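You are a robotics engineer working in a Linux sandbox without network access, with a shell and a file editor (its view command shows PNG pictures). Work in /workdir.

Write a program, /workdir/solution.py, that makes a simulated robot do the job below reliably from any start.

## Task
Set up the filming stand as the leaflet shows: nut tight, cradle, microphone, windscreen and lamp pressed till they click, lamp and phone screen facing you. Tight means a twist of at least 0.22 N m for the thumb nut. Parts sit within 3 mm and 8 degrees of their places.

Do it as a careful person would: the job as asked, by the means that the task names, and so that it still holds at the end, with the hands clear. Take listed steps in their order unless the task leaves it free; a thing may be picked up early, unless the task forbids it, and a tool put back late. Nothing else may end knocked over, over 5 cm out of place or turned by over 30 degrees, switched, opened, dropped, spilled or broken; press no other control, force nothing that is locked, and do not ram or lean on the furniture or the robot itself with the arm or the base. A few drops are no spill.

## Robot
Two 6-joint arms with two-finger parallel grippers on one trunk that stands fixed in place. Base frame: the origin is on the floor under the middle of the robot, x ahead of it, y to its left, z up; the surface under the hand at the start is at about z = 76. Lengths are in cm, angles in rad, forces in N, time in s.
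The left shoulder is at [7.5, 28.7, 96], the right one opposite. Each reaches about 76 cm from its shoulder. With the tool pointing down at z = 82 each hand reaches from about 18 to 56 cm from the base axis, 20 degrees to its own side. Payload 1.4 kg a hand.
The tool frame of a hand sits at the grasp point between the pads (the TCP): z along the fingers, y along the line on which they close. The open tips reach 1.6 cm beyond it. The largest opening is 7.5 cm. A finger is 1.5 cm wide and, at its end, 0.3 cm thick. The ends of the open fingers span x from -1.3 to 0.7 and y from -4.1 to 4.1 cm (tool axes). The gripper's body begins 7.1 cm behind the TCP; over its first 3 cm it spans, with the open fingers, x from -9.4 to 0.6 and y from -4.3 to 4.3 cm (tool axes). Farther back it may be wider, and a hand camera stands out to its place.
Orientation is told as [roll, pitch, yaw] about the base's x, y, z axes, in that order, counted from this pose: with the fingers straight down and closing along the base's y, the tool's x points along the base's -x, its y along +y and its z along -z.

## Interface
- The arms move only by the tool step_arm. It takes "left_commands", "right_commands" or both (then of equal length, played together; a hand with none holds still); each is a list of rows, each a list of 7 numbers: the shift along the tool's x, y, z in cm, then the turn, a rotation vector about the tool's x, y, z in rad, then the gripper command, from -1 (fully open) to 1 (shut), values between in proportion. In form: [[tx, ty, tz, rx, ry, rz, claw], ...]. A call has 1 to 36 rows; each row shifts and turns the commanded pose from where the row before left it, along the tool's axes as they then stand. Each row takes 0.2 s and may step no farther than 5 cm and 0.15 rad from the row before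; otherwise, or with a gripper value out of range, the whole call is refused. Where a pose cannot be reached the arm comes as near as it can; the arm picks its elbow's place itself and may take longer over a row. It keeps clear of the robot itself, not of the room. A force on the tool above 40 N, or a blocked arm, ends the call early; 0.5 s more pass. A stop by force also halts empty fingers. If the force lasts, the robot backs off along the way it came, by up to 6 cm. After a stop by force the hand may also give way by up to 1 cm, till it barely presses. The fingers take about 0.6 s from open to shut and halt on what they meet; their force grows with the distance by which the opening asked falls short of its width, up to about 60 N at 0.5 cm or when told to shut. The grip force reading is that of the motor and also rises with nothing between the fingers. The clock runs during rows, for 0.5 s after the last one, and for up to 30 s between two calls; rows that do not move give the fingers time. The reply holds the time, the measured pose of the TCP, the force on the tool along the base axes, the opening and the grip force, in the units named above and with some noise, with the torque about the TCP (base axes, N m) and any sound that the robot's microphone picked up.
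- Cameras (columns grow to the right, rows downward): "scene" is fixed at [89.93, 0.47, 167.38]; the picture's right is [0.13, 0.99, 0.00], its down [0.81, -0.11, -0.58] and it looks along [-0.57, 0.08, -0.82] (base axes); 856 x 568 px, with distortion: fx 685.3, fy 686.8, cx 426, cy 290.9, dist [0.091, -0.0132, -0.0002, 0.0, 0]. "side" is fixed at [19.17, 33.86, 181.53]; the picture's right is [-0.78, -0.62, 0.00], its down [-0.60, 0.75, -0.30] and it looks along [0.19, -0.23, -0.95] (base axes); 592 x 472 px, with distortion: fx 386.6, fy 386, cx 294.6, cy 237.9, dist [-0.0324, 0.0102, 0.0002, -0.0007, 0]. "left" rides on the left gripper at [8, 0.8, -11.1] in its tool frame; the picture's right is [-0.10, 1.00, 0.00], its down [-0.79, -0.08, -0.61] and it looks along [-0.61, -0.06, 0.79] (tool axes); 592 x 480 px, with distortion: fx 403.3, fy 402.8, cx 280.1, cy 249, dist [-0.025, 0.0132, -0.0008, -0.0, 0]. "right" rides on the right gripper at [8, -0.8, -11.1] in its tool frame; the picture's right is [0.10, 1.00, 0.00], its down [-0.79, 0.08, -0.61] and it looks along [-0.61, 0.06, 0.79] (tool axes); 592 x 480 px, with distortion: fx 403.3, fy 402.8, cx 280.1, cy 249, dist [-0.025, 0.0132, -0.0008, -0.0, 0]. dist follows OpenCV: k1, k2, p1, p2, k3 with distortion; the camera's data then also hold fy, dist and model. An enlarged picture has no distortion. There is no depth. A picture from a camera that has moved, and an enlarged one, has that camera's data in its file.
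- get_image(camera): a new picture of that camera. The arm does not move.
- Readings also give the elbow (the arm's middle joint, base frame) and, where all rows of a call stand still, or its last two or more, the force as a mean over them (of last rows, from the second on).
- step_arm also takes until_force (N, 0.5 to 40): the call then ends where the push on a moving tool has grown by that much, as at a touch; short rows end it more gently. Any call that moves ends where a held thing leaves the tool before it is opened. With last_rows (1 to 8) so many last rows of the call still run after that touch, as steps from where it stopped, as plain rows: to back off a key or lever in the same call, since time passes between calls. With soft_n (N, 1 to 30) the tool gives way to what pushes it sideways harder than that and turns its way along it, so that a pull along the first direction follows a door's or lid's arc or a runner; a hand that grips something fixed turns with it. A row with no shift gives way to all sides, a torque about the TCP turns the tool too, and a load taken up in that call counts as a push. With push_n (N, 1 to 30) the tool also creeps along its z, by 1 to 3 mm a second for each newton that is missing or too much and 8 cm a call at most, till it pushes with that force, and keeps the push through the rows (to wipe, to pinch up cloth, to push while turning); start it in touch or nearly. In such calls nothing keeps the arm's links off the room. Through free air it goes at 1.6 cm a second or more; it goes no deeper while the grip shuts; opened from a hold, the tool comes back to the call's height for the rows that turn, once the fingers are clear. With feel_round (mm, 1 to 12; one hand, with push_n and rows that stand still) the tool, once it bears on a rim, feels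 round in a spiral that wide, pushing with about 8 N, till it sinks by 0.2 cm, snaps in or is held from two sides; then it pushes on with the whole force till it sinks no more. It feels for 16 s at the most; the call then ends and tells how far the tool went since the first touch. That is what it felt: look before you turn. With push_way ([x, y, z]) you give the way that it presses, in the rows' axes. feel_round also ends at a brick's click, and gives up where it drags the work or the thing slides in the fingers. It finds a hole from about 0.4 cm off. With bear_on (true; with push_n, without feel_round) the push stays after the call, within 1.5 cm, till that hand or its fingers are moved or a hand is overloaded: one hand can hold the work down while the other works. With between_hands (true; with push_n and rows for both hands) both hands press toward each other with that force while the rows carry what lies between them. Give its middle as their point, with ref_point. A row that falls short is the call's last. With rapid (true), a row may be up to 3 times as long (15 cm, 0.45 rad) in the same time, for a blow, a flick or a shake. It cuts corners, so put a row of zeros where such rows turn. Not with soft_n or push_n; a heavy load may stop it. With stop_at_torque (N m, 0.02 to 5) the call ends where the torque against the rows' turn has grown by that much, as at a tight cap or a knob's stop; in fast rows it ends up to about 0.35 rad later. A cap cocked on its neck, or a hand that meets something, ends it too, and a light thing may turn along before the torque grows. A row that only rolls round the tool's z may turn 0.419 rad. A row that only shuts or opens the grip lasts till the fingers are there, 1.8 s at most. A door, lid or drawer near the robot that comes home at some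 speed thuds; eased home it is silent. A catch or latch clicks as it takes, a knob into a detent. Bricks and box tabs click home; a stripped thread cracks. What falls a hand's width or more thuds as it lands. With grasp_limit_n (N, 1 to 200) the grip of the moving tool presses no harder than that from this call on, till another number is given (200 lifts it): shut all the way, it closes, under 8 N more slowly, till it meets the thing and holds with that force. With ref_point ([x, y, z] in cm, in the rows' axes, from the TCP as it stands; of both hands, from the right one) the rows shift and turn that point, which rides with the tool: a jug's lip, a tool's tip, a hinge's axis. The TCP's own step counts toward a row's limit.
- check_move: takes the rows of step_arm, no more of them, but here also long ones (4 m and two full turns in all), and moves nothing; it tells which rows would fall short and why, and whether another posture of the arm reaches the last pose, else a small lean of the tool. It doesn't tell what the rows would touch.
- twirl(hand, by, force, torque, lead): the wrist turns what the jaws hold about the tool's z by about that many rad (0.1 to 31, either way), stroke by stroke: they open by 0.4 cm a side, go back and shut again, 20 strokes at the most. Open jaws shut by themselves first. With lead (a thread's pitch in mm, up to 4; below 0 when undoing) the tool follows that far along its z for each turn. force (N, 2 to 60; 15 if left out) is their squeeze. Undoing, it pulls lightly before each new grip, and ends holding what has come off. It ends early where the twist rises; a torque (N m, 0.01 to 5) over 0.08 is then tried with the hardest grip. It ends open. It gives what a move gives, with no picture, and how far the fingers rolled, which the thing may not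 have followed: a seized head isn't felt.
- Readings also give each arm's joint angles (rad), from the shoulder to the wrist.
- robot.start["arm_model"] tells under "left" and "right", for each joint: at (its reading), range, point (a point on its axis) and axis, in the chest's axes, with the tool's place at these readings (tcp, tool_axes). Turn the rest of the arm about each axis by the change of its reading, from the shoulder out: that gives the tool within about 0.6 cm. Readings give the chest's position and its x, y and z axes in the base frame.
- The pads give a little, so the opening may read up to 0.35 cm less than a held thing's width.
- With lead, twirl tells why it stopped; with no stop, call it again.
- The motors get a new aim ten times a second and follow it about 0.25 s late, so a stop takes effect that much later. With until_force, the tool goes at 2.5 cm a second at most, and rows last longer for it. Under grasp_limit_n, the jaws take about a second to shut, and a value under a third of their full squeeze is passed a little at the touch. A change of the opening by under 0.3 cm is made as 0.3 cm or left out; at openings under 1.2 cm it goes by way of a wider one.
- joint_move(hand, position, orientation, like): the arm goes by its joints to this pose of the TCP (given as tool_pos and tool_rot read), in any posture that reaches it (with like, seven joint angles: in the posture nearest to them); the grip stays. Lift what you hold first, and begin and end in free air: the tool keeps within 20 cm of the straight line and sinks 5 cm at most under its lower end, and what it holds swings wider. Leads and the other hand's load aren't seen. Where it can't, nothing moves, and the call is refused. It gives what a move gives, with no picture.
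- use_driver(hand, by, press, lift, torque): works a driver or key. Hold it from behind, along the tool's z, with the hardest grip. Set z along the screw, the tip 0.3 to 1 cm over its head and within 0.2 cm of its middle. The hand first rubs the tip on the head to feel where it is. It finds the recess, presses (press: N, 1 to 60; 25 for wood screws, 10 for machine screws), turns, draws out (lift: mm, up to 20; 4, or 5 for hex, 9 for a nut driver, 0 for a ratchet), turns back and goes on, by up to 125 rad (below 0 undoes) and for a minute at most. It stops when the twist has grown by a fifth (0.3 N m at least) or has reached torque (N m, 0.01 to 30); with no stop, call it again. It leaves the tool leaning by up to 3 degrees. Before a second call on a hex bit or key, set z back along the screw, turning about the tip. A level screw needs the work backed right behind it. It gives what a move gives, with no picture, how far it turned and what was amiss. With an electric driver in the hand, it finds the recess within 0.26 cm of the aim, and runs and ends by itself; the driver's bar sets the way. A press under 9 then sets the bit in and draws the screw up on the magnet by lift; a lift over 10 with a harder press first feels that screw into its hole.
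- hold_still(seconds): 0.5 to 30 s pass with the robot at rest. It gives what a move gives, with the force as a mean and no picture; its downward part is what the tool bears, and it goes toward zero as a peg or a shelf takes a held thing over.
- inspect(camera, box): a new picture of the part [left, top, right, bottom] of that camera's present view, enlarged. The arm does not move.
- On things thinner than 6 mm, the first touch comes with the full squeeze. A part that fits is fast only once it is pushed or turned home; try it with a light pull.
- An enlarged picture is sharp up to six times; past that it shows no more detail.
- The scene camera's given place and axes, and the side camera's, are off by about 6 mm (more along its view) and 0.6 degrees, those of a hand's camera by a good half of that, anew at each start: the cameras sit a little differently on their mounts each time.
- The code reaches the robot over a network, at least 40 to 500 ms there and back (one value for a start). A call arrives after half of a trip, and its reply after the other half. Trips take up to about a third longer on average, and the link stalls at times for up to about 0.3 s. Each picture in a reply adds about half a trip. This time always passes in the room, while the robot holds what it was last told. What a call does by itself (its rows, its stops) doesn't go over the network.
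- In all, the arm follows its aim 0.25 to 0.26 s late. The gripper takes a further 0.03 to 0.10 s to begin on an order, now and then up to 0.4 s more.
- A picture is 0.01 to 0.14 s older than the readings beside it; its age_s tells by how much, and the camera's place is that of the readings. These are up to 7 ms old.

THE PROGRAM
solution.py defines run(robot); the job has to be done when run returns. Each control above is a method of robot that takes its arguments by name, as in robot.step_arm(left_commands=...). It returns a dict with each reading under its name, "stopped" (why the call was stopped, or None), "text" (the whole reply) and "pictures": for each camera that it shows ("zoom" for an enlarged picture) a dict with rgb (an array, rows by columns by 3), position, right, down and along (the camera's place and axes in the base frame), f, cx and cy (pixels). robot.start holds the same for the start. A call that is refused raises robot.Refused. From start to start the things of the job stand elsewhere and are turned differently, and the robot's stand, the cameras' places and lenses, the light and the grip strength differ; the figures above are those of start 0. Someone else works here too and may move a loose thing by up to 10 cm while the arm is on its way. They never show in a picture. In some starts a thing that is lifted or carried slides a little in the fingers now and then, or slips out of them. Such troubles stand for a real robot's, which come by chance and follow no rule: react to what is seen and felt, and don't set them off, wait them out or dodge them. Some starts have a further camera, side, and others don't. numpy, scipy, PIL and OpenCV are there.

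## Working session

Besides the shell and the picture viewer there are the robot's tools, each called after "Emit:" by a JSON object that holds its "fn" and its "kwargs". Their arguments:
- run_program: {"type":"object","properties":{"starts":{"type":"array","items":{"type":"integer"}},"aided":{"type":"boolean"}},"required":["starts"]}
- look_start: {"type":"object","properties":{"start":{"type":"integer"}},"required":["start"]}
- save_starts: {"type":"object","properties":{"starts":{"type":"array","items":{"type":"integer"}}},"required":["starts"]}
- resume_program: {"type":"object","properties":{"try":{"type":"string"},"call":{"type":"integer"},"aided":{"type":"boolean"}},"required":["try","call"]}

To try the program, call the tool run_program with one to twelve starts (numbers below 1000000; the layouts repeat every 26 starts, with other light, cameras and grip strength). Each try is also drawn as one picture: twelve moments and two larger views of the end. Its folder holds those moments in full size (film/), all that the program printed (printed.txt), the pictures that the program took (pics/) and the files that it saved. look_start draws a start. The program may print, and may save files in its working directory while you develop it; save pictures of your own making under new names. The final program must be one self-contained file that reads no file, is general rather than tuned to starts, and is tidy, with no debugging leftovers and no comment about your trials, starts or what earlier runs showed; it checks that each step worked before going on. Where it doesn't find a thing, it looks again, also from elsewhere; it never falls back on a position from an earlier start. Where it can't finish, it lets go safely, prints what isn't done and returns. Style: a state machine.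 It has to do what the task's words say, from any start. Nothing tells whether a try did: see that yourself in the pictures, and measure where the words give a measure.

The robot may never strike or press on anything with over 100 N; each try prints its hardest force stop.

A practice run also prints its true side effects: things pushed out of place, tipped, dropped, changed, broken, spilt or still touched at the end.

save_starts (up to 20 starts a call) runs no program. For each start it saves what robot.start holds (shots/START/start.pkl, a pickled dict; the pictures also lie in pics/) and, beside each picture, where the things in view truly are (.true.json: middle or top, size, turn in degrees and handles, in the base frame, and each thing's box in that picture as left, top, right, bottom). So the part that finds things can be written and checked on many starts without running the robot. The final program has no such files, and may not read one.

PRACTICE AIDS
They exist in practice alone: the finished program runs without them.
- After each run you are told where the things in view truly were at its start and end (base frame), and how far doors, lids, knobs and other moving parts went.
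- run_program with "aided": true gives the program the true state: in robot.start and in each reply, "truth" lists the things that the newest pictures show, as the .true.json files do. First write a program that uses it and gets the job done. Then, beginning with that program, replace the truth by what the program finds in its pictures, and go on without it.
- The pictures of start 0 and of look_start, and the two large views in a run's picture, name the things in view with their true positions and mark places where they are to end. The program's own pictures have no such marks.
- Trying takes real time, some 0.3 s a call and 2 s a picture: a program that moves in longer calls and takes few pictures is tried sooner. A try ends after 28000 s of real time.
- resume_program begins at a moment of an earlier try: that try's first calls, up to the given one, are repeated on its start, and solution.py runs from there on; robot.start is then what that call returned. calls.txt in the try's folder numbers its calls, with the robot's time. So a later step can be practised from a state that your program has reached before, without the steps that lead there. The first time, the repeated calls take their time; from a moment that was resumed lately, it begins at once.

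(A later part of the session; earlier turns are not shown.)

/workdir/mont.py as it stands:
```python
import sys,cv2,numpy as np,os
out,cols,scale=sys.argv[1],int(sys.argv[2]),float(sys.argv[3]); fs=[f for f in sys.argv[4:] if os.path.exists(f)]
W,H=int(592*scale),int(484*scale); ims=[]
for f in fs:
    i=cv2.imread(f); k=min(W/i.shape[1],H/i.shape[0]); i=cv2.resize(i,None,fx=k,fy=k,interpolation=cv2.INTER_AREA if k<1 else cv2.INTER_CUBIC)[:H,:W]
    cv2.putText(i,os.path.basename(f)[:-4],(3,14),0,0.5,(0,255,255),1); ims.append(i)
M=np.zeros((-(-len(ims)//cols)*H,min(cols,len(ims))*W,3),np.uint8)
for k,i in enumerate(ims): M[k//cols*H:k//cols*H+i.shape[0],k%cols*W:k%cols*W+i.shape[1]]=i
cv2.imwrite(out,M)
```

```bash
cd /workdir && awk '/== .* bar plan/{exit} {print}' runs/058_start165/log.txt | cut -c1-220 | head -120
```

```text
== 0 remote survey clock 0 real 0 cpu 1 mem 93
  closer microphone [(0.47, [45.0, 33.0, 78.0]), (0.25, [46.0, 35.0, 78.0]), (0.21, [44.0, 32.0, 78.0]), (0.21, [49.0, 38.0, 78.0])] -> 0.75
  find win 0.73 [36.7 31.1 78.9] up[-0.  0.  1.] nut 0.78 [ 36.4 -15.4  77.6] up[-0. -0.  1.] rem 0.63 [ 63.1 -27.7  77.4] up[-0.  0.  1.] cra 0.75 [ 57.3 -34.5  77.6] up[-1. -0. -0.] mic 0.75 [45.  32.9 77.9] up[-1. -0.
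== 9 remote plan clock 17 real 81 cpu 22 mem 415
  route R4.6[-0.6  0.4  1.9] [ 62.8 -28.3  78.8] h70 l30 > [ 44.  -27.9  78.8] h-90 l30 _ R3.3[ 0.  -0.5  2.2] [ 43.5 -28.8  79. ] h31 l44 > [48.8  4.9 80.5] h91 l44 cost 16.1
== 9 remote pick clock 17 real 85 cpu 25 mem 415
  14 see remote 0.83 v30 [right:0.61 scene:0.47] togrip [  7.5  -5.9 -56.1]mm [-4.3 -0.8  7.3]
== 15 remote plan clock 58 real 107 cpu 27 mem 415
  route R3.8[-1.4  2.1  2.2] [ 61.9 -29.6  79.1] h59 l45 > [41.4 -8.8 79. ] h11 l45 _ L3.3[0.  1.4 2.2] [42.7 -7.9 79. ] h-29 l44 > [48.9  6.8 80.4] h-89 l44 cost 16.4
== 15 remote pick clock 58 real 110 cpu 29 mem 415
  20 see remote 0.84 v57 [right:0.67 scene:0.47] togrip [ -5.9   8.2 -57.6]mm [-0.6  0.2  1.4]
  22 settle False in 2 err [-5.1  0.9 -2.1] 1.1deg margin 0.41
  24 see remote 0.85 v83 [right:0.69 scene:0.53] togrip [  4.7   5.5 -18.1]mm [-0.4  0.9  0.5]
  26 settle False in 2 err [ 2.5  0.4 -0.7] 0.2deg margin 0.37
  28 see remote 0.76 v110 [right:0.75 scene:0.50] togrip [-1.  -1.2  1.2]mm [ 0.2  0.2 -0.3]
  30 settle True in 2 err [-0.6  0.7  0.3] 0.7deg margin 0.37
  31 grip right 0.0 20 -> 0.0 33.4
  !! SETBACK the fingers missed it
== 31 remote recover clock 93 real 149 cpu 34 mem 415
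== 33 remote plan clock 97 real 151 cpu 34 mem 415
  route R4.2[-0.5  0.7  1.9] [ 63.2 -28.1  78.6] h64 l31 > [ 40.2 -23.6  78.5] h-74 l30 _ R3.3[ 0.  -0.5  2.2] [ 40.1 -24.9  78.7] h61 l44 > [49.2  5.1 80.2] h91 l44 cost 16.6
== 33 remote pick clock 97 real 154 cpu 36 mem 415
  38 see remote 0.84 v137 [right:0.47 scene:0.47] togrip [  2.8 -11.4 -71.3]mm [-6.7  0.3 10.7]
== 39 remote plan clock 116 real 173 cpu 38 mem 415
  route R3.4[-0.9  2.4  2.2] [ 62.6 -28.4  78.9] h57 l46 > [ 34.4 -22.9  78.8] h-34 l45 _ L3.3[0.  1.4 2.2] [ 35.6 -23.3  78.8] h-59 l44 > [49.1  7.  80.2] h-89 l44 cost 18.1
== 39 remote pick clock 116 real 175 cpu 40 mem 415
  44 see remote 0.87 v163 [right:0.66 scene:0.47] togrip [-16.2   4.6 -60.6]mm [-0.3 -1.2  0.1]
  45 settle True in 1 err [ 1.3  0.2 -1.5] 0.1deg margin 0.41
  48 see remote 0.82 v163 [right:0.72 scene:0.50 left:0.69] togrip [  0.7  -0.4 -17.3]mm [-0.1  0.2  0.1]
  49 settle True in 1 err [ 0.5  0.3 -0.8] 0.3deg margin 0.40
  52 see remote 0.76 v163 [right:0.71 scene:0.56 left:0.65] togrip [ 0.2 -0.1  0.7]mm [-0.1  0.2 -0.2]
  52 settle True in 0 err [ 0.3  0.3 -0.6] 0.3deg margin 0.40
  53 grip right 0.0 20 -> 0.0 45.4
  !! SETBACK the fingers missed it
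== 53 remote recover clock 147 real 205 cpu 44 mem 415
== 55 remote plan clock 150 real 207 cpu 44 mem 415
  route R4.2[-0.7  1.4  2.4] [ 63.4 -27.6  79. ] h59 l32 > [ 40.5 -26.9  78.9] h-91 l31 _ R3.3[ 0.  -0.5  2.2] [ 40.2 -28.8  78.7] h61 l44 > [49.2  5.2 80.1] h91 l44 cost 18.5
== 55 remote pick clock 150 real 211 cpu 46 mem 415
  59 see remote 0.33 v163 [right:0.55 scene:0.48] togrip [-17.1 -27.7 -69.8]mm [-9.9  9.5 -8. ]
  63 see remote 0.43 v163 [right:0.55 scene:0.48 left:0.71 side:0.55] togrip [-13.  -37.4 -67.6]mm [-16.6   6.4  -8.4]
  !! SETBACK the looks do not agree on where it is
== 63 remote recover clock 162 real 232 cpu 51 mem 415
== 65 remote plan clock 174 real 236 cpu 51 mem 415
  route cost 1000.4
  route cost 1000.4
  route cost 1000.4
== 65 remote make_room clock 174 real 239 cpu 54 mem 415
  !! SETBACK no hold can take it
== 65 remote recover clock 174 real 239 cpu 54 mem 415
== 67 remote plan clock 180 real 242 cpu 54 mem 415
== 67 remote search clock 180 real 242 cpu 54 mem 415
  closer remote [(0.52, [66.0, -25.0, 77.0]), (0.46, [66.0, -25.0, 77.0]), (0.44, [66.0, -25.0, 77.0]), (0.38, [66.0, -25.0, 77.0])] -> 0.88
  find rem 0.88 [ 65.8 -24.8  76.8] up[0.3 0.1 0.9]
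== 78 remote plan clock 196 real 274 cpu 66 mem 557
  route cost 1000.4
== 78 remote make_room clock 196 real 275 cpu 66 mem 557
== 78 remote shove clock 196 real 280 cpu 72 mem 557
  80 grip right 0.0 20 -> 0.06 0.2
  83 see remote 0.85 v20 [right:0.58 scene:0.49] togrip [  0.8   4.2 -32.6]mm [-1.1  0.2  0.3]
  84 settle True in 1 err [ 0.3 -1.4  0. ] 0.2deg margin 0.29
    85 push rows 17 F [-4.1 -1.   1.2] M [-0.01 -0.04 -0.01] w 0.06 off [ 158.8 -306.9  -17.8]
== 86 remote plan clock 248 real 314 cpu 74 mem 557
== 86 remote search clock 248 real 314 cpu 74 mem 557
  closer remote [(0.49, [68.0, -28.0, 76.0]), (0.48, [68.0, -28.0, 77.0]), (0.47, [68.0, -28.0, 77.0]), (0.47, [68.0, -28.0, 77.0])] -> 0.82
  find rem 0.82 [ 68.2 -27.8  76.4] up[0. 0. 1.]
== 97 remote plan clock 263 real 347 cpu 85 mem 557
  route R3.3[0.  1.4 2.2] [ 67.3 -28.8  77.9] h48 l44 > [35.2 22.3 78.7] h61 l44 _ L3.3[0.  1.  2.3] [35.4 22.6 78.9] h61 l24 > [49.3  6.7 80.4] h-90 l24 cost 9.6
== 97 remote pick clock 263 real 348 cpu 86 mem 557
  103 see remote 0.84 v27 [right:0.71 scene:0.56] togrip [ -9.9  -0.6 -63.4]mm [-0.6  0.5  0.8]
  105 settle False in 2 err [-4.8  1.1 -8.4] 0.9deg margin 0.31
  108 see remote 0.77 v58 [right:0.66 scene:0.58 side:0.56] togrip [  8.6   4.  -18.6]mm [-0.8  1.   0.5]
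  110 settle False in 2 err [3.7 2.5 1.1] 0.7deg margin 0.23
  113 see remote 0.74 v73 [right:0.68 scene:0.52 side:0.55] togrip [-3.9 -0.7  1.3]mm [ 0.2 -0.5 -0.4]
  114 settle True in 1 err [-1.   0.5 -0.6] 0.8deg margin 0.23
  115 grip right 0.0 20 -> 3.22 17.1
  118 see remote 0.69 v91 [right:0.62 scene:0.58] inhand 
== 118 remote plan clock 321 real 393 cpu 93 mem 557
  route R3.3[-0.   1.7  1.8] [ 66.7 -28.7  80. ] h49 l43 > [35.1 22.  78.4] h63 l43 _ L3.3[0.  1.  2.3] [35.4 22.6 78.9] h61 l24 > [49.3  6.8 80.4] h-90 l24 cost 8.5
== 118 remote set_down clock 321 real 393 cpu 93 mem 557
  121 see remote 0.78 v98 [right:0.74] inhand [ 0.   1.5 -1. ]mm [1.6 0.  0.6]
  123 settle False in 2 err [-0.1  2.5  1.1] 0.4deg margin 0.62
    124 push rows 4 F [-0.9 -1.5  2.3] M [-0.06  0.05 -0.06] w 3.22 off [-130.6  182.2  -13.4]
  127 see remote 0.85 v107 [right:0.70] togrip [-16.4   3.  -67. ]mm [ 0.2 -2.5  0.7]
== 127 remote plan clock 348 real 425 cpu 97 mem 557
  route L3.3[0.  1.  2.3] [35.3 22.9 78.9] h62 l24 > [49.3  6.8 80.3] h-90 l24 cost 1.7
== 127 remote pick clock 348 real 426 cpu 98 mem 557
  132 see remote 0.89 v130 [left:0.68 scene:0.66] togrip [ -6.8  -4.  -61.8]mm [-0.4 -0.4 -0.2]
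  134 settle True in 2 err [ 0.   0.2 -0.4] 0.2deg margin 0.65
  136 see remote 0.83 v140 [left:0.68 scene:0.71] togrip [  0.2  -1.4 -18.1]mm [0.4 0.1 0.1]
  137 settle True in 1 err [ 0.3  1.7 -0.3] 0.4deg margin 0.69
  139 see remote 0.80 v151 [left:0.65 scene:0.70] togrip [-1.5 -0.2  0.6]mm [ 0.2 -0.   0.1]
  140 settle True in 1 err [ 0.1 -0.  -0.6] 0.8deg margin 0.69
  141 grip left 0.0 20 -> 3.22 16.6
  144 see remote 0.82 v151 [left:0.74 scene:0.70] inhand 
== 144 remote plan clock 387 real 462 cpu 103 mem 557
  route L3.3[0.  1.  2.3] [35.  23.  81.6] h61 l23 > [49.1  6.8 80.5] h-91 l23 cost 1.9
== 144 remote seat clock 387 real 462 cpu 103 mem 557
  150 see remote 0.71 v151 [left:0.66 right:0.68] inhand [0.1 0.6 0.2]mm [ 0.3 -0.3 -0.1] toseat [ 4.9  3.4 45.5]mm [ 0.1 -0.4  0.2] sd [0.3  0.46 0.26]
  153 settle False in 3 err [-0.9 -0.1 -1.8] 0.6deg margin 0.60
  156 see remote 0.88 v151 [left:0.69 right:0.67 scene:0.68] inhand [ 0.  -0.1 -0. ]mm [-0.3  0.1  0.1] toseat [-0.8  0.7  4.5]mm [ 0.2 -0.  -0. ] sd [0.21 0.27 0.21]
  158 settle False in 2 err [-0.9  0.6 -1.9] 0.3deg margin 0.60
    159 push rows 2 F [-0.6 -0.1  1. ] M [-0.01  0.03  0.04] w 3.22 off [2.1 1.2 2.8]
  162 see remote 0.86 v151 [left:0.69 right:0.67 scene:0.66] inhand [-0.  -0.3 -0.2]mm [-0.1 -0.1  0.1] toseat [ 1.3 -0.7  4.3]mm [-0.2 -0.5  0.1] sd [0.21 0.26 0.21]
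  165 settle False in 3 err [-1.1  0.1 -1.7] 0.3deg margin 0.60
  168 see remote 0.87 v151 [left:0.69 right:0.67 scene:0.69] inhand [ 0.  -0.1  0. ]mm [-0.1  0.1  0. ] toseat [-1.3  0.5  4.1]mm [-0.   0.1 -0.2] sd [0.2  0.24 0.2 ]
  170 settle False in 2 err [-1.1  0.5 -2.2] 0.4deg margin 0.60
    171 push rows 2 F [-1.2  0.1  0.2] M [ 0.02 -0.02 -0.01] w 3.22 off [ 0.3 -0.7  2.1]
  174 see remote 0.76 v151 [left:0.69 right:0.68 scene:0.68] inhand [-0.1  0.   0.2]mm [-0.4  0.1  0.2] toseat [ 0.5 -0.6  3.5]mm [-0.7 -0.3  0. ] sd [0.21 0.25 0.21]
== 174 remote release clock 432 real 516 cpu 108 mem 557
  178 see remote 0.89 v151 [left:0.63 right:0.70] toseat [-0.  -0.1  0.8]mm [ 0.7 -0.1  0.4] sd [0.26 0.34 0.24]
```

```bash
cd /workdir && for s in 152 165; do echo "### $s"; awk '/== .* phone plan/{f=1} /== .* phone (seat|hand_over)/{exit} f' runs/058_start$s/log.txt | cut -c1-220; done; echo "### 162"; awk '/== .* phone seat/{f=1} /== .* lamp pick/{exit} f' runs/058_start162/log.txt | cut -c1-220
```

```text
### 152
== 409 phone plan clock 814 real 1222 cpu 117 mem 367
  route R0.8[-0.   0.4 12.5] [ 49.5 -37.3  88.9] h0 l9 > [29.6 -9.9 96.4] h39 l60 ^ L7.2[-0.7  0.   4.8] [35.5 -5.9 93.4] h-105 l36 > [ 49.6 -18.8  88.9] h-1 l90 cost 13.2
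== 409 phone pick clock 814 real 1225 cpu 120 mem 367
  414 see phone 0.63 vinf [right:0.65 scene:0.57] togrip [ -1.7   0.7 -95.4]mm [0.1 0.9 0.9]
  416 settle True in 2 err [ 0.6 -0.3  0.8] 0.6deg margin 0.28
  417 see phone 0.66 vinf [right:0.60] togrip [ -1.2  -0.1 -48.8]mm [-0.5  0.4 -0.7]
  419 settle False in 2 err [-2.8 -0.2 -1.9] 0.9deg margin 0.45
  420 see phone 0.78 vinf [right:0.54] togrip [ 2.4 -0.2  0.2]mm [-0.1  0.7 -0.1]
  423 settle True in 3 err [-0.1  0.  -1.1] 0.6deg margin 0.45
  424 grip right 0.0 40 -> 0.78 41.5
    425 push rows 3 F [ 1.1 -1.6 -0.2] M [ 0.04 -0.03  0.06] w 0.78 off [  -2.5 -185.5  -76.8]
  428 see phone 0.73 vinf [right:0.59 scene:0.49] inhand 
== 428 phone plan clock 853 real 1261 cpu 123 mem 367
  route R0.8[ 0.1  0.7 12.1] [ 49.3 -37.3  93.5] h-1 l9 > [30.1 -9.9 96.3] h38 l60 ^ L7.2[-0.7  0.   4.8] [35.5 -5.9 93.4] h-105 l36 > [ 49.6 -18.8  88.9] h-1 l90 cost 12.4
### 165
== 675 phone plan clock 1514 real 2079 cpu 221 mem 557
  route R0.8[-0.   2.  10.4] [ 52.9 -26.2  87. ] h-0 l10 > [ 32.2 -10.1  96.1] h39 l60 ^ L7.2[-0.7  0.   4.8] [35.5 -5.9 93.4] h-105 l36 > [54.2 -7.6 89. ] h1 l90 cost 14.8
== 675 phone pick clock 1514 real 2082 cpu 224 mem 557
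  680 see phone 0.79 vinf [right:0.62 scene:0.24] togrip [  3.1  -1.2 -72.1]mm [-0.6  2.1 -0.2]
  682 settle True in 2 err [ 0.7 -0.1  1.3] 0.2deg margin 0.18
  683 see phone 0.68 vinf [right:0.62] togrip [ -1.3   1.  -69.4]mm [-0.  -0.3  0.1]
  685 settle True in 2 err [ 0.4 -0.4  1. ] 0.3deg margin 0.41
  686 see phone 0.80 vinf [right:0.57] togrip [-0.8  1.9 -1.3]mm [ 0.1 -0.2 -0. ]
  689 settle False in 3 err [0.9 0.5 1.1] 0.6deg margin 0.41
  690 grip right 0.0 40 -> 0.78 36.0
    691 push rows 3 F [-4.7 -0.1 -3.2] M [-0.01 -0.01 -0.03] w 0.78 off [  -4.6 -185.9  -73.8]
  694 see phone 0.71 vinf [right:0.59 scene:0.29] inhand 
== 694 phone plan clock 1558 real 2121 cpu 227 mem 557
  route R0.8[-0.   2.1 10.7] [ 52.8 -26.1  91.8] h-2 l10 > [ 32.  -10.3  96.3] h37 l60 ^ L7.2[-0.7  0.   4.8] [35.5 -5.9 93.4] h-105 l36 > [54.2 -7.6 89. ] h1 l90 cost 13.2
### 162
== 498 phone seat clock 948 real 1401 cpu 159 mem 511
  506 see phone 0.64 vinf [left:0.00 right:0.76 scene:0.81] inhand [-0.7  0.6 -3. ]mm [ 0.  -0.5 -0.7] toseat [ 0.   1.2 55.3]mm [-0.2 -0.4 -0.8] sd [0.35 0.35 0.26]
  509 settle False in 3 err [-0.2 -0.6 -1.3] 0.6deg margin 0.23
  512 see phone 0.73 vinf [left:0.58 right:0.71 scene:0.72] inhand [-0.1  0.   0.3]mm [0.2 0.1 0.2] toseat [ 0.2  0.  22.6]mm [ 0.6 -0.3 -0.5] sd [0.36 0.28 0.41]
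  514 settle False in 2 err [ 0.6  0.1 -3.1] 0.5deg margin 0.23
    515 push rows 6 F [-1.8  3.6  0.6] M [ 0.02  0.02 -0.02] w 7.13 off [ 3.1  0.2 20.9]
    516 push rows 20 F [ 1.7 -0.9 -2.1] M [-0.08 -0.05 -0.04] w 7.13 off [-1.5  1.9  7.8]
    517 push rows 4 F [-1.6  4.6 -1. ] M [ 0.02 -0.03 -0.04] w 7.13 off [-0.3 -0.6  3.2]
    518 push rows 20 F [ 0.9 -2.1 -1.2] M [ 0.02 -0.02 -0.03] w 7.13 off [-0.3  0.9 -1.5]
    519 push rows 2 F [-1.5  4.7 -0.2] M [0.01 0.03 0.  ] w 7.13 off [-0.2  0.5 -1.7]
  520 see phone 0.72 vinf [left:0.61] inhand [0.8 0.  0.7]mm [-0.  -0.1  0.5] toseat [ 1.7  1.  -1. ]mm [ 0.4 -0.2  0.5] sd [0.61 0.5  0.55]
== 520 phone release clock 995 real 1487 cpu 164 mem 511
    521 push rows 3 F [-0.3  0.7  0.9] M [0.05 0.05 0.05] w 7.13 off [ 1.7  1.  -1.1]
  524 see phone 0.65 vinf [left:0.55] toseat [-0.2 -0.   0.4]mm [-0.2  1.4  0.9] sd [0.77 0.5  0.51]
== 524 lamp plan clock 1000 real 1495 cpu 164 mem 511
  route L2.5[-1.1 -3.7 17. ] [48.5 20.7 94.7] h-9 l84 > [ 49.1  -9.3 102.7] h-9 l84 cost 4.3
```

```bash
cd /workdir && O=runs/058_start165/ov; python3 mont.py v/m.png 4 0.62 $O/0024_*.jpg $O/0028_*.jpg $O/0038_*.jpg $O/0052_right.jpg $O/0052_scene.jpg $O/0052_left.jpg $O/0059_*.jpg; for d in runs/0[345]*; do s=${d##*start}; if [ $((s%26)) = 9 ] && [ -f $d/log.txt ]; then echo $d; awk '/== .* bar plan/{exit} /route|grip |SETBACK/' $d/log.txt | grep -v togrip | head -8 | cut -c1-130; fi; done; for s in 152 165; do grep -B14 -A3 "fingers are held up" runs/058_start$s/log.txt | cut -c1-200; done
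```

```text
runs/031_start9
  route R3.8[-1.4  2.1  2.2] [ 62.  -29.   79.1] h52 l45 > [41.5 -8.7 79.1] h11 l45 _ L3.3[0.  1.4 2.1] [42.8 -7.8 79. ] h-29 l44 
  route R4.2[-0.5  0.7  1.9] [ 63.6 -27.7  78.8] h64 l30 > [ 40.5 -23.5  78.8] h-74 l30 _ R3.3[ 0.  -0.5  2.1] [ 40.4 -24.7  78.9]
  26 grip right 0.0 20 -> 4.05 16.5
  route R4.2[-0.2  0.5  2. ] [ 63.9 -27.3  80.1] h64 l29 > [ 40.7 -23.7  78.8] h-75 l30 _ R3.3[ 0.  -0.5  2.1] [ 40.5 -24.7  78.9]
  route R3.3[ 0.  -0.5  2.1] [ 40.7 -24.4  78.9] h61 l44 > [49.3  5.4 80.2] h91 l44 cost 1.9
  49 grip right 0.0 20 -> 3.21 16.8
  route R3.3[ 0.  -0.3  2.1] [ 40.8 -24.2  81.7] h61 l45 > [49.3  5.6 80.2] h92 l44 cost 1.5
runs/032_start9
  route L2.5[-1.2 -3.5 17.1] [52.1 32.2 95.1] h-17 l80 > [ 53.6   2.2 103.2] h-16 l80 cost 4.1
  19 grip left 0.0 50 -> 2.4 45.6
  route L2.5[-1.3 -3.8 16.9] [ 52.2  32.  100. ] h-17 l80 > [ 53.3   1.9 103. ] h-15 l80 cost 3.7
runs/033_start35
  route R4.2[-0.5  0.7  1.9] [ 62.8 -28.1  78.9] h68 l30 > [ 39.7 -23.7  78.9] h-75 l30 _ R3.3[ 0.  -0.5  2.2] [ 39.6 -25.   79.1]
  21 grip right 0.0 20 -> 4.08 17.1
  route R4.2[-0.3  0.6  2. ] [ 63.4 -27.6  80.9] h65 l30 > [ 40.4 -23.7  78.8] h-74 l31 _ R3.3[ 0.  -0.5  2.2] [ 40.2 -24.7  79. ]
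  route R3.3[ 0.  -0.5  2.2] [ 40.  -24.7  79. ] h61 l44 > [49.1  5.3 80.4] h91 l44 cost 1.7
  47 grip right 0.0 20 -> 3.22 17.6
  route R3.3[-0.  -0.3  2.1] [ 39.9 -24.5  81.6] h61 l45 > [49.1  5.4 80.2] h92 l45 cost 1.3
runs/037_start61
  route R4.2[-0.5  0.7  1.9] [ 62.9 -28.2  78.8] h69 l30 > [ 39.8 -23.8  78.8] h-75 l30 _ R3.3[ 0.  -0.5  2.2] [ 39.7 -25.   79.1]
  21 grip right 0.0 20 -> 4.05 15.7
  route R4.2[-0.4  0.6  2. ] [ 63.3 -27.8  80.7] h65 l30 > [ 40.3 -23.7  78.8] h-74 l30 _ R3.3[ 0.  -0.5  2.2] [ 40.2 -24.9  79. ]
  !! SETBACK stopped in row 29 (right hand): the held thing left the tool; the commanded pose is now the measured one
  29 grip right 0.0 20 -> 0.0 12.9
  route R3.3[ 0.  -0.5  2.2] [ 36.4 -24.5  79.1] h-5 l44 > [49.2  5.3 80.5] h91 l44 cost 2.1
  !! SETBACK it does not show where it was
  !! SETBACK the right hand fell short
runs/038_start61
  route R3.3[ 0.  -0.5  2.2] [ 37.6 -31.6  79. ] h-20 l44 > [49.3  5.4 80.3] h92 l44 cost 2.0
  73 grip right 0.0 20 -> 3.23 15.6
  route R3.3[-0.  -0.4  2.2] [ 37.4 -31.7  81.4] h-21 l43 > [49.3  5.4 80.3] h92 l44 cost 1.3
runs/041_start87
  route R4.2[-0.5  0.7  1.9] [ 63.  -28.2  78.7] h69 l30 > [ 40.  -23.8  78.7] h-74 l30 _ R3.3[ 0.  -0.5  2.2] [ 39.9 -25.1  79. ]
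  20 grip right 0.0 20 -> 3.87 16.8
  route R3.8[-0.5  1.   2. ] [ 63.1 -27.9  80.3] h65 l30 > [ 36.5 -27.5  78.6] h-82 l30 _ R3.3[ 0.  -0.5  2.2] [ 36.3 -29.   78.8]
  route R3.3[ 0.  -0.5  2.2] [ 36.4 -28.8  78.8] h61 l44 > [49.2  5.1 80.2] h91 l44 cost 1.7
  41 grip right 0.0 20 -> 3.22 17.4
  route R3.3[-0.  -0.4  2.1] [ 36.4 -28.8  81.3] h61 l44 > [49.2  5.2 80.1] h91 l44 cost 1.7
runs/054_start113
  route R3.8[-1.4  2.1  2.2] [ 61.7 -29.3  79.2] h51 l45 > [41.4 -8.8 79.2] h11 l45 _ L3.3[0.  1.4 2.2] [42.8 -7.9 79.1] h-29 l44 
  route R3.8[-1.4  2.1  2.2] [ 62.3 -29.3  79.1] h59 l45 > [42.2 -9.9 79. ] h41 l45 _ L3.3[0.  1.4 2.2] [42.8 -8.5 79. ] h1 l44 > 
  27 grip right 0.0 20 -> 0.0 22.4
  !! SETBACK the fingers missed it
  route R4.2[-0.5  0.7  1.9] [ 63.5 -27.9  78.8] h64 l31 > [ 40.5 -23.6  78.7] h-74 l30 _ R3.3[ 0.  -0.5  2.2] [ 40.4 -24.9  78.9]
  route R3.4[-0.9  2.4  2.2] [ 63.4 -28.1  79. ] h63 l45 > [ 34.7 -22.9  78.9] h-34 l45 _ L3.3[0.  1.4 2.2] [ 36.  -23.4  78.9] h-
  49 grip right 0.0 20 -> 0.0 13.7
  !! SETBACK the fingers missed it
runs/058_start165
  route R4.6[-0.6  0.4  1.9] [ 62.8 -28.3  78.8] h70 l30 > [ 44.  -27.9  78.8] h-90 l30 _ R3.3[ 0.  -0.5  2.2] [ 43.5 -28.8  79. ]
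  route R3.8[-1.4  2.1  2.2] [ 61.9 -29.6  79.1] h59 l45 > [41.4 -8.8 79. ] h11 l45 _ L3.3[0.  1.4 2.2] [42.7 -7.9 79. ] h-29 l44 
  31 grip right 0.0 20 -> 0.0 33.4
  !! SETBACK the fingers missed it
  route R4.2[-0.5  0.7  1.9] [ 63.2 -28.1  78.6] h64 l31 > [ 40.2 -23.6  78.5] h-74 l30 _ R3.3[ 0.  -0.5  2.2] [ 40.1 -24.9  78.7]
  route R3.4[-0.9  2.4  2.2] [ 62.6 -28.4  78.9] h57 l46 > [ 34.4 -22.9  78.8] h-34 l45 _ L3.3[0.  1.4 2.2] [ 35.6 -23.3  78.8] h-
  53 grip right 0.0 20 -> 0.0 45.4
  !! SETBACK the fingers missed it
  419 settle False in 2 err [-2.8 -0.2 -1.9] 0.9deg margin 0.45
  420 see phone 0.78 vinf [right:0.54] togrip [ 2.4 -0.2  0.2]mm [-0.1  0.7 -0.1]
  423 settle True in 3 err [-0.1  0.  -1.1] 0.6deg margin 0.45
  424 grip right 0.0 40 -> 0.78 41.5
    425 push rows 3 F [ 1.1 -1.6 -0.2] M [ 0.04 -0.03  0.06] w 0.78 off [  -2.5 -185.5  -76.8]
  428 see phone 0.73 vinf [right:0.59 scene:0.49] inhand 
== 428 phone plan clock 853 real 1261 cpu 123 mem 367
  route R0.8[ 0.1  0.7 12.1] [ 49.3 -37.3  93.5] h-1 l9 > [30.1 -9.9 96.3] h38 l60 ^ L7.2[-0.7  0.   4.8] [35.5 -5.9 93.4] h-105 l36 > [ 49.6 -18.8  88.9] h-1 l90 cost 12.4
== 428 phone hand_over clock 853 real 1264 cpu 125 mem 367
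  434 see phone 0.66 vinf [left:0.55 right:0.73] inhand [ 0.7 -1.3  1.1]mm [-0.6 -0.1 -0.9]
  436 settle True in 2 err [-0.2 -0.6 -1.4] 0.2deg margin 0.33
  437 see phone 0.74 vinf [left:0.49] inhand [1.2 0.2 0.2]mm [ 0.1 -0.6  0.1]
  439 settle True in 2 err [ 0.6 -0.7 -0.5] 0.4deg margin 0.33
  441 settle False in 2 err [ 0.  -0.9  3. ] 0.5deg margin 0.35
  !! SETBACK the fingers are held up
== 441 phone recover clock 886 real 1304 cpu 127 mem 367
  442 grip right 0.0 40 -> 0.78 41.7
  447 see phone 0.68 vinf [right:0.70 left:0.52 scene:0.40] inhand [-0.3  0.   0.2]mm [0.1 0.4 1.8]
  685 settle True in 2 err [ 0.4 -0.4  1. ] 0.3deg margin 0.41
  686 see phone 0.80 vinf [right:0.57] togrip [-0.8  1.9 -1.3]mm [ 0.1 -0.2 -0. ]
  689 settle False in 3 err [0.9 0.5 1.1] 0.6deg margin 0.41
  690 grip right 0.0 40 -> 0.78 36.0
    691 push rows 3 F [-4.7 -0.1 -3.2] M [-0.01 -0.01 -0.03] w 0.78 off [  -4.6 -185.9  -73.8]
  694 see phone 0.71 vinf [right:0.59 scene:0.29] inhand 
== 694 phone plan clock 1558 real 2121 cpu 227 mem 557
  route R0.8[-0.   2.1 10.7] [ 52.8 -26.1  91.8] h-2 l10 > [ 32.  -10.3  96.3] h37 l60 ^ L7.2[-0.7  0.   4.8] [35.5 -5.9 93.4] h-105 l36 > [54.2 -7.6 89. ] h1 l90 cost 13.2
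== 694 phone hand_over clock 1558 real 2123 cpu 229 mem 557
  700 see phone 0.67 vinf [left:0.52 right:0.70] inhand [2.9 4.7 1.6]mm [ 1.5 -0.8  3.1]
  702 settle True in 2 err [-0.8 -1.1 -0.1] 0.5deg margin 0.36
  703 see phone 0.70 vinf [left:0.61] inhand [ 0.  -0.6  0.5]mm [-0.1  0.   0.1]
  704 settle True in 1 err [0.2 0.5 0.1] 1.3deg margin 0.36
  706 settle False in 2 err [-1.1  0.   2.2] 0.4deg margin 0.40
  !! SETBACK the fingers are held up
== 706 phone recover clock 1594 real 2165 cpu 231 mem 557
  707 grip right 0.0 40 -> 0.78 35.9
  712 see phone 0.74 vinf [right:0.69 left:0.59 scene:0.19] inhand [-0.7 -0.2  0.5]mm [ 0.1 -0.2 -1.8]
```

View /workdir/v/m.png

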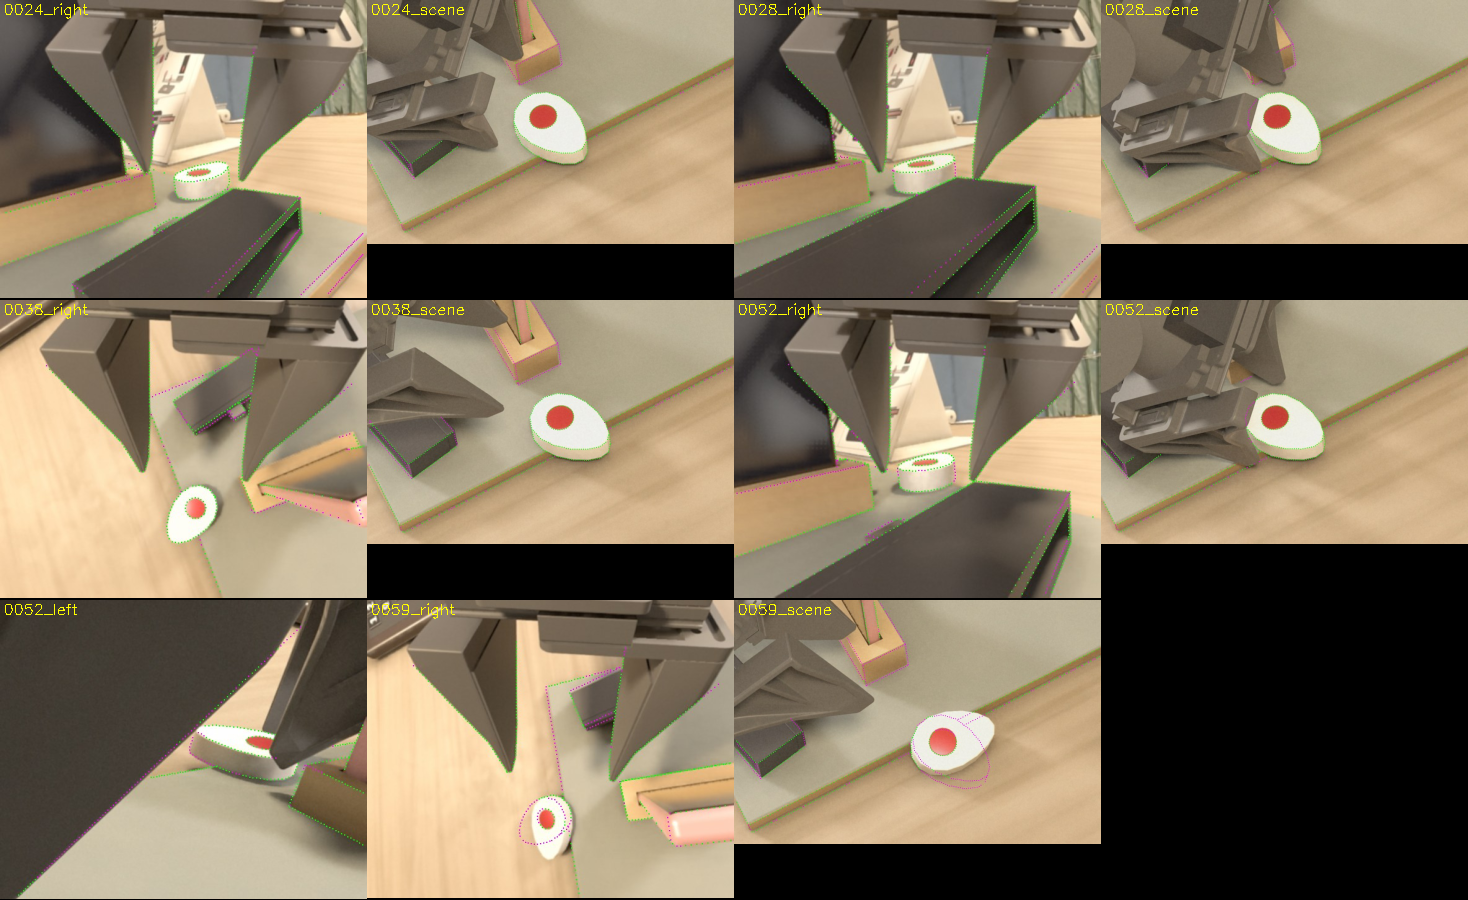

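```bash
cd /workdir && cat t6.py par.sh; ls runs/058_start165/ck | sort -n | head -8; cat t40.py; sed -n 75,190p src/world.py
```

```text
exec(open('tools.py').read())
class Fake: pass
def hl(T):
    z=T[:3,2]; return f"h{np.degrees(np.arctan2(z[1],z[0])):.0f} l{np.degrees(np.arccos(-z[2])):.0f}"
parts=sys.argv[1].split(','); G={}
for s in map(int,sys.argv[2:]):
    r=Fake(); r.start=start(s); W=World(r); P=true_poses(s); W.missing=set()
    W.board.put(None,P['board'])
    for n,t in W.things.items(): t.put(W.board,P[n])
    line=f"{s} {P['board'][:2,3].round()}"
    for st in STEPS:
        th=W.things[st.part]; seats=W.things[st.on].T@st.seat@turn(Z,np.arange(st.turns)*360/st.turns)
        if st.part=='phone': seats=seats[:1]
        if st.part in parts or parts==['all']:
            if st.part not in G: G[st.part]=usable_grasps(th,W.arms['left'])
            t0=time.time()
            try:
                R=Route(W,st,G[st.part],seats,[]); m=R.solve()
                if not m: R=Route(W,st,[g._replace(slack=g.slack+.3) for g in G[st.part]],seats,[]); m=R.solve(); line+=' SLACK'
                line+=f" |{st.part[:3]} {R.cheapest()[1]:.0f} "; T=th.T
                while m:
                    line+=f"{m.hold.arm.side[0].upper()}{m.hold.grasp.width:.1f}{m.hold.grasp.T[:3,3].round().astype(int).tolist()}({hl(T@m.hold.grasp.T)}>{hl(m.goal@m.hold.grasp.T)})" if parts!=['all'] else m.hold.arm.side[0].upper()
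                    if not m.onward and st.fasten=='press': line+=f'{.55/np.abs(m.hold.arm.droop(m.hold.arm.joints_for(m.goal@m.hold.grasp.T),inv(m.hold.grasp.T)[:3,3])).max():.0f}N'
                    line+='^' if m.aloft else '_' if m.onward else ''; T=m.goal; m=m.onward
            except Setback as e: line+=f" |{st.part[:3]} FAIL"
            if time.time()-t0>3: line+=f" {time.time()-t0:.0f}s"
        th.put(W.things[st.on],seats[0] if st.part!='nut' else raised(seats[0],-1.93))
    print(line,flush=True)
#!/bin/bash
export OMP_NUM_THREADS=1 OPENBLAS_NUM_THREADS=1
(timeout 560 python3 "$@" $(seq 0 12) > v/o1.txt 2>&1 &  timeout 560 python3 "$@" $(seq 13 25) > v/o2.txt 2>&1; wait); cat v/o1.txt v/o2.txt
0.pkl
9.pkl
15.pkl
31.pkl
33.pkl
39.pkl
53.pkl
55.pkl
exec(open('off.py').read())
# foot pose on the board over time
for folder in sorted(glob.glob(f'runs/{sys.argv[1]}*')):
    run=os.path.basename(folder); ns=sorted(int(os.path.basename(f)[:-4]) for f in glob.glob(folder+'/ck/*.pkl'))
    job=at(run,ns[1]); last=None; line=run+':'
    items=[(n,pickle.load(open(f'{folder}/ck/{n}.pkl','rb'))) for n in ns[1:]]
    for f in glob.glob(folder+'/sights/*.pkl'):
        S,n,*_=pickle.load(open(f,'rb')); items.append((n,S))
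    for n,S in sorted(items,key=lambda x:x[0]):
        restore(job,S); W=job.world; R=inv(W.board.T)@W.things['foot'].T
        v=np.r_[apply(R,POST)[:2]*10-[78,0],np.degrees(np.arctan2(R[1,0],R[0,0]))]
        if last is None or np.abs(v-last).max()>0.7: line+=f' {n}:{v.round(1)}'; last=v
    print(line)

    def trials(self, frame, bodies, views, doubts, about=None, turned=np.eye(4)):
        """Fits things with ever wider doubts (cm, degrees) of a frame, till the views bear them out; changes nothing."""
        belief, home, covariance, tried = self.belief, self.belief.values(), self.belief.covariance, []
        for shift, degrees in doubts:
            belief.covariance, frame.value = covariance.copy(), frame.value @ turned
            belief.refresh()
            frame.loosen(shift, degrees, about)
            fit = self.fit(views, bodies)
            tried.append(Trial(fit.quality - 0.05 * len(tried), fit, belief.values(), belief.covariance))
            belief.set(home)
            if fit.quality > 0.62:
                break
        belief.covariance = covariance
        return max(tried, key=lambda trial: trial.merit)

    def adopt(self, trial):
        """Takes up a trial's result if the views bear it out."""
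        if trial.fit.quality > 0.3:
            self.belief.covariance = trial.covariance
            self.belief.set(trial.values)
            trial.fit.keep()
        return trial.fit.quality

    def learn(self, view, bodies):
        """Ties a view to things that it shows; where they fit badly, the hand may be off or the foot pushed."""
        arm, foot = self.arms.get(view.camera.name), self.things['foot']
        doubts = [(0, 0), (0.3, 1.0)] if arm and bodies is not arm.fingers else [(0, 0)]
        best = self.trials(arm.hand if arm else view.camera, bodies, [view], doubts)
        if best.merit < 0.6 and best.fit.share(foot) < 0.45 and best.fit.shares.get(foot, (0, 0))[1] > 25:
            pushed = self.trials(foot, bodies, [view], [([0.8, 0.8, 0], [0, 0, 5])])
            best = pushed if pushed.merit > max(best.merit + 0.08, 0.45) else best
        return self.adopt(best)

    def look(self, cameras, point=None, radius=0.0, without=None):
        """New views, each tied to the things that it shows, but for one that may have moved."""
        views = []
        for name in cameras:
            own = name in self.arms and point is not None and length(self.arms[name].hand.position - point) < 18
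            views.append(self.take(name, None if own else point, radius))
            if own:
                self.learn(views[-1], self.arms[name].fingers)
            self.learn(views[-1], [thing for thing in self.known() if without not in thing.line()])
        return views

    def watchers(self, thing, point, first):
        """The cameras that add the most to a first one's view of a thing round a point, the best first."""
        cloud = apply(thing.T, thing.shape.cloud)
        cloud = cloud[np.argsort(length(cloud - point))[:max(20, (length(cloud - point) < 4).sum())]]
        others, merits = [body for body in self.solids() if body is not thing], {}
        for name, lens in self.lenses.items():
            shown, ray = lens.shows(cloud, others).mean(), point - lens.camera.position
            if name != first and shown > 0.2:
                across = length(np.cross(unit(ray), unit(point - self.lenses[first].camera.position)))
                merits[name] = shown * (0.3 + across) * min(lens.f / length(ray), 8)
        return sorted(merits, key=merits.get, reverse=True)

    def shown(self, thing, views):
        """The largest share of a thing that one of the views should show."""
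        others = [body for body in self.solids() if body is not thing]
        return max(view.shows(apply(thing.T, thing.shape.cloud), others).mean() for view in views)

    def reshape(self, thing):
        """The foam gives in a grip, and springs back."""
        if thing.name == 'windscreen':
            holder = self.holder(thing)
            thing.shape = windscreen_shape(thing.value[1, :3] * (np.clip(0.96 - holder.width / 3.4, 0, 0.5) if holder else 0))

    def measure(self, thing, views, doubts, about=None):
        """Fits a thing anew; gives how well the views bear it out, and whether it turned out to lie end for end."""
        about = pose(apply(thing.T, thing.shape.middle)) if about is None else about
        self.reshape(thing)
        best, turned = self.trials(thing, [thing], views, doubts, about), False
        if self.holder(thing) and len(views) > 1 and best.fit.quality < 0.62:
            shifted = self.trials(thing.parent, [thing], views, [(0.5, 2.0)], about)
            best = shifted if shifted.merit > best.merit + 0.03 else best
            for swing in SWINGS if best.fit.quality < 0.45 else ():
                swung = self.trials(thing, [thing], views, doubts[-1:], about, inv(thing.value) @ swing @ thing.value)
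                best = swung if swung.merit > max(best.merit + 0.15, 0.5) else best
        if thing.name in TWINS and self.votes[thing] < 150:
            twin = max((self.trials(thing, [thing], views, doubts, about, T) for T in TWINS[thing.name]), key=lambda t: t.fit.support(thing))
            votes = self.votes[thing] + best.fit.support(thing) - twin.fit.support(thing)
            turned = votes < -1 and twin.fit.quality > 0.3
            best, self.votes[thing] = (twin, -votes) if turned else (best, max(votes, -1))
        return self.adopt(best), turned

    def find_board(self, views):
        """Searches the table within the arms' reach for the board with the things in its holders."""
        doubts, tried = self.belief.covariance.copy(), []
        for x, y in itertools.product((35, 45, 55), (-9, 0, 9, 18)):
            self.board.put(None, pose([x, y, TABLE + BOARD])).loosen([4, 4, 0.3], [0.1, 0.1, 2])
            fit = self.fit(views[:1], self.known(), 1)
            tried.append((fit.quality, self.board.T))
            fit.drop()
        self.belief.covariance = doubts
        self.board.put(None, max(tried, key=lambda t: t[0])[1]).loosen([1.5, 1.5, 0.3], [0.1, 0.1, 1])
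        if self.learn(views[0], self.known()) < 0.3:
            return False
        for view in views[1:]:
            self.learn(view, self.known())
        for name in HOLDERS:
            self.things[name].loosen([0.06, 0.06, 0.02], [0.3, 0.3, 0.4])
        return True

    def rest(self, thing, T, shift=0.5, degrees=8.0, lean=0.3):
        """Takes a thing to lie about there; a round one on its side is rolled so that its x points down."""
        self.missing.discard(thing)
        if thing.name in ROUND and abs(T[2, 2]) < 0.8:
            T = T @ turn(Z, math.degrees(math.atan2(-T[2, 1], -T[2, 0])))
        about = pose(apply(T, thing.shape.cloud.mean(0)))
        self.reshape(thing.put(self.board, T).loosen([shift, shift, lean / 15], [lean, lean, degrees], about))

    def distrust(self, thing):
        """Takes a thing to be missing, and less likely to be found in the same pose."""
        self.missing.add(thing)
        self.distrusted[thing].append(thing.T)
```

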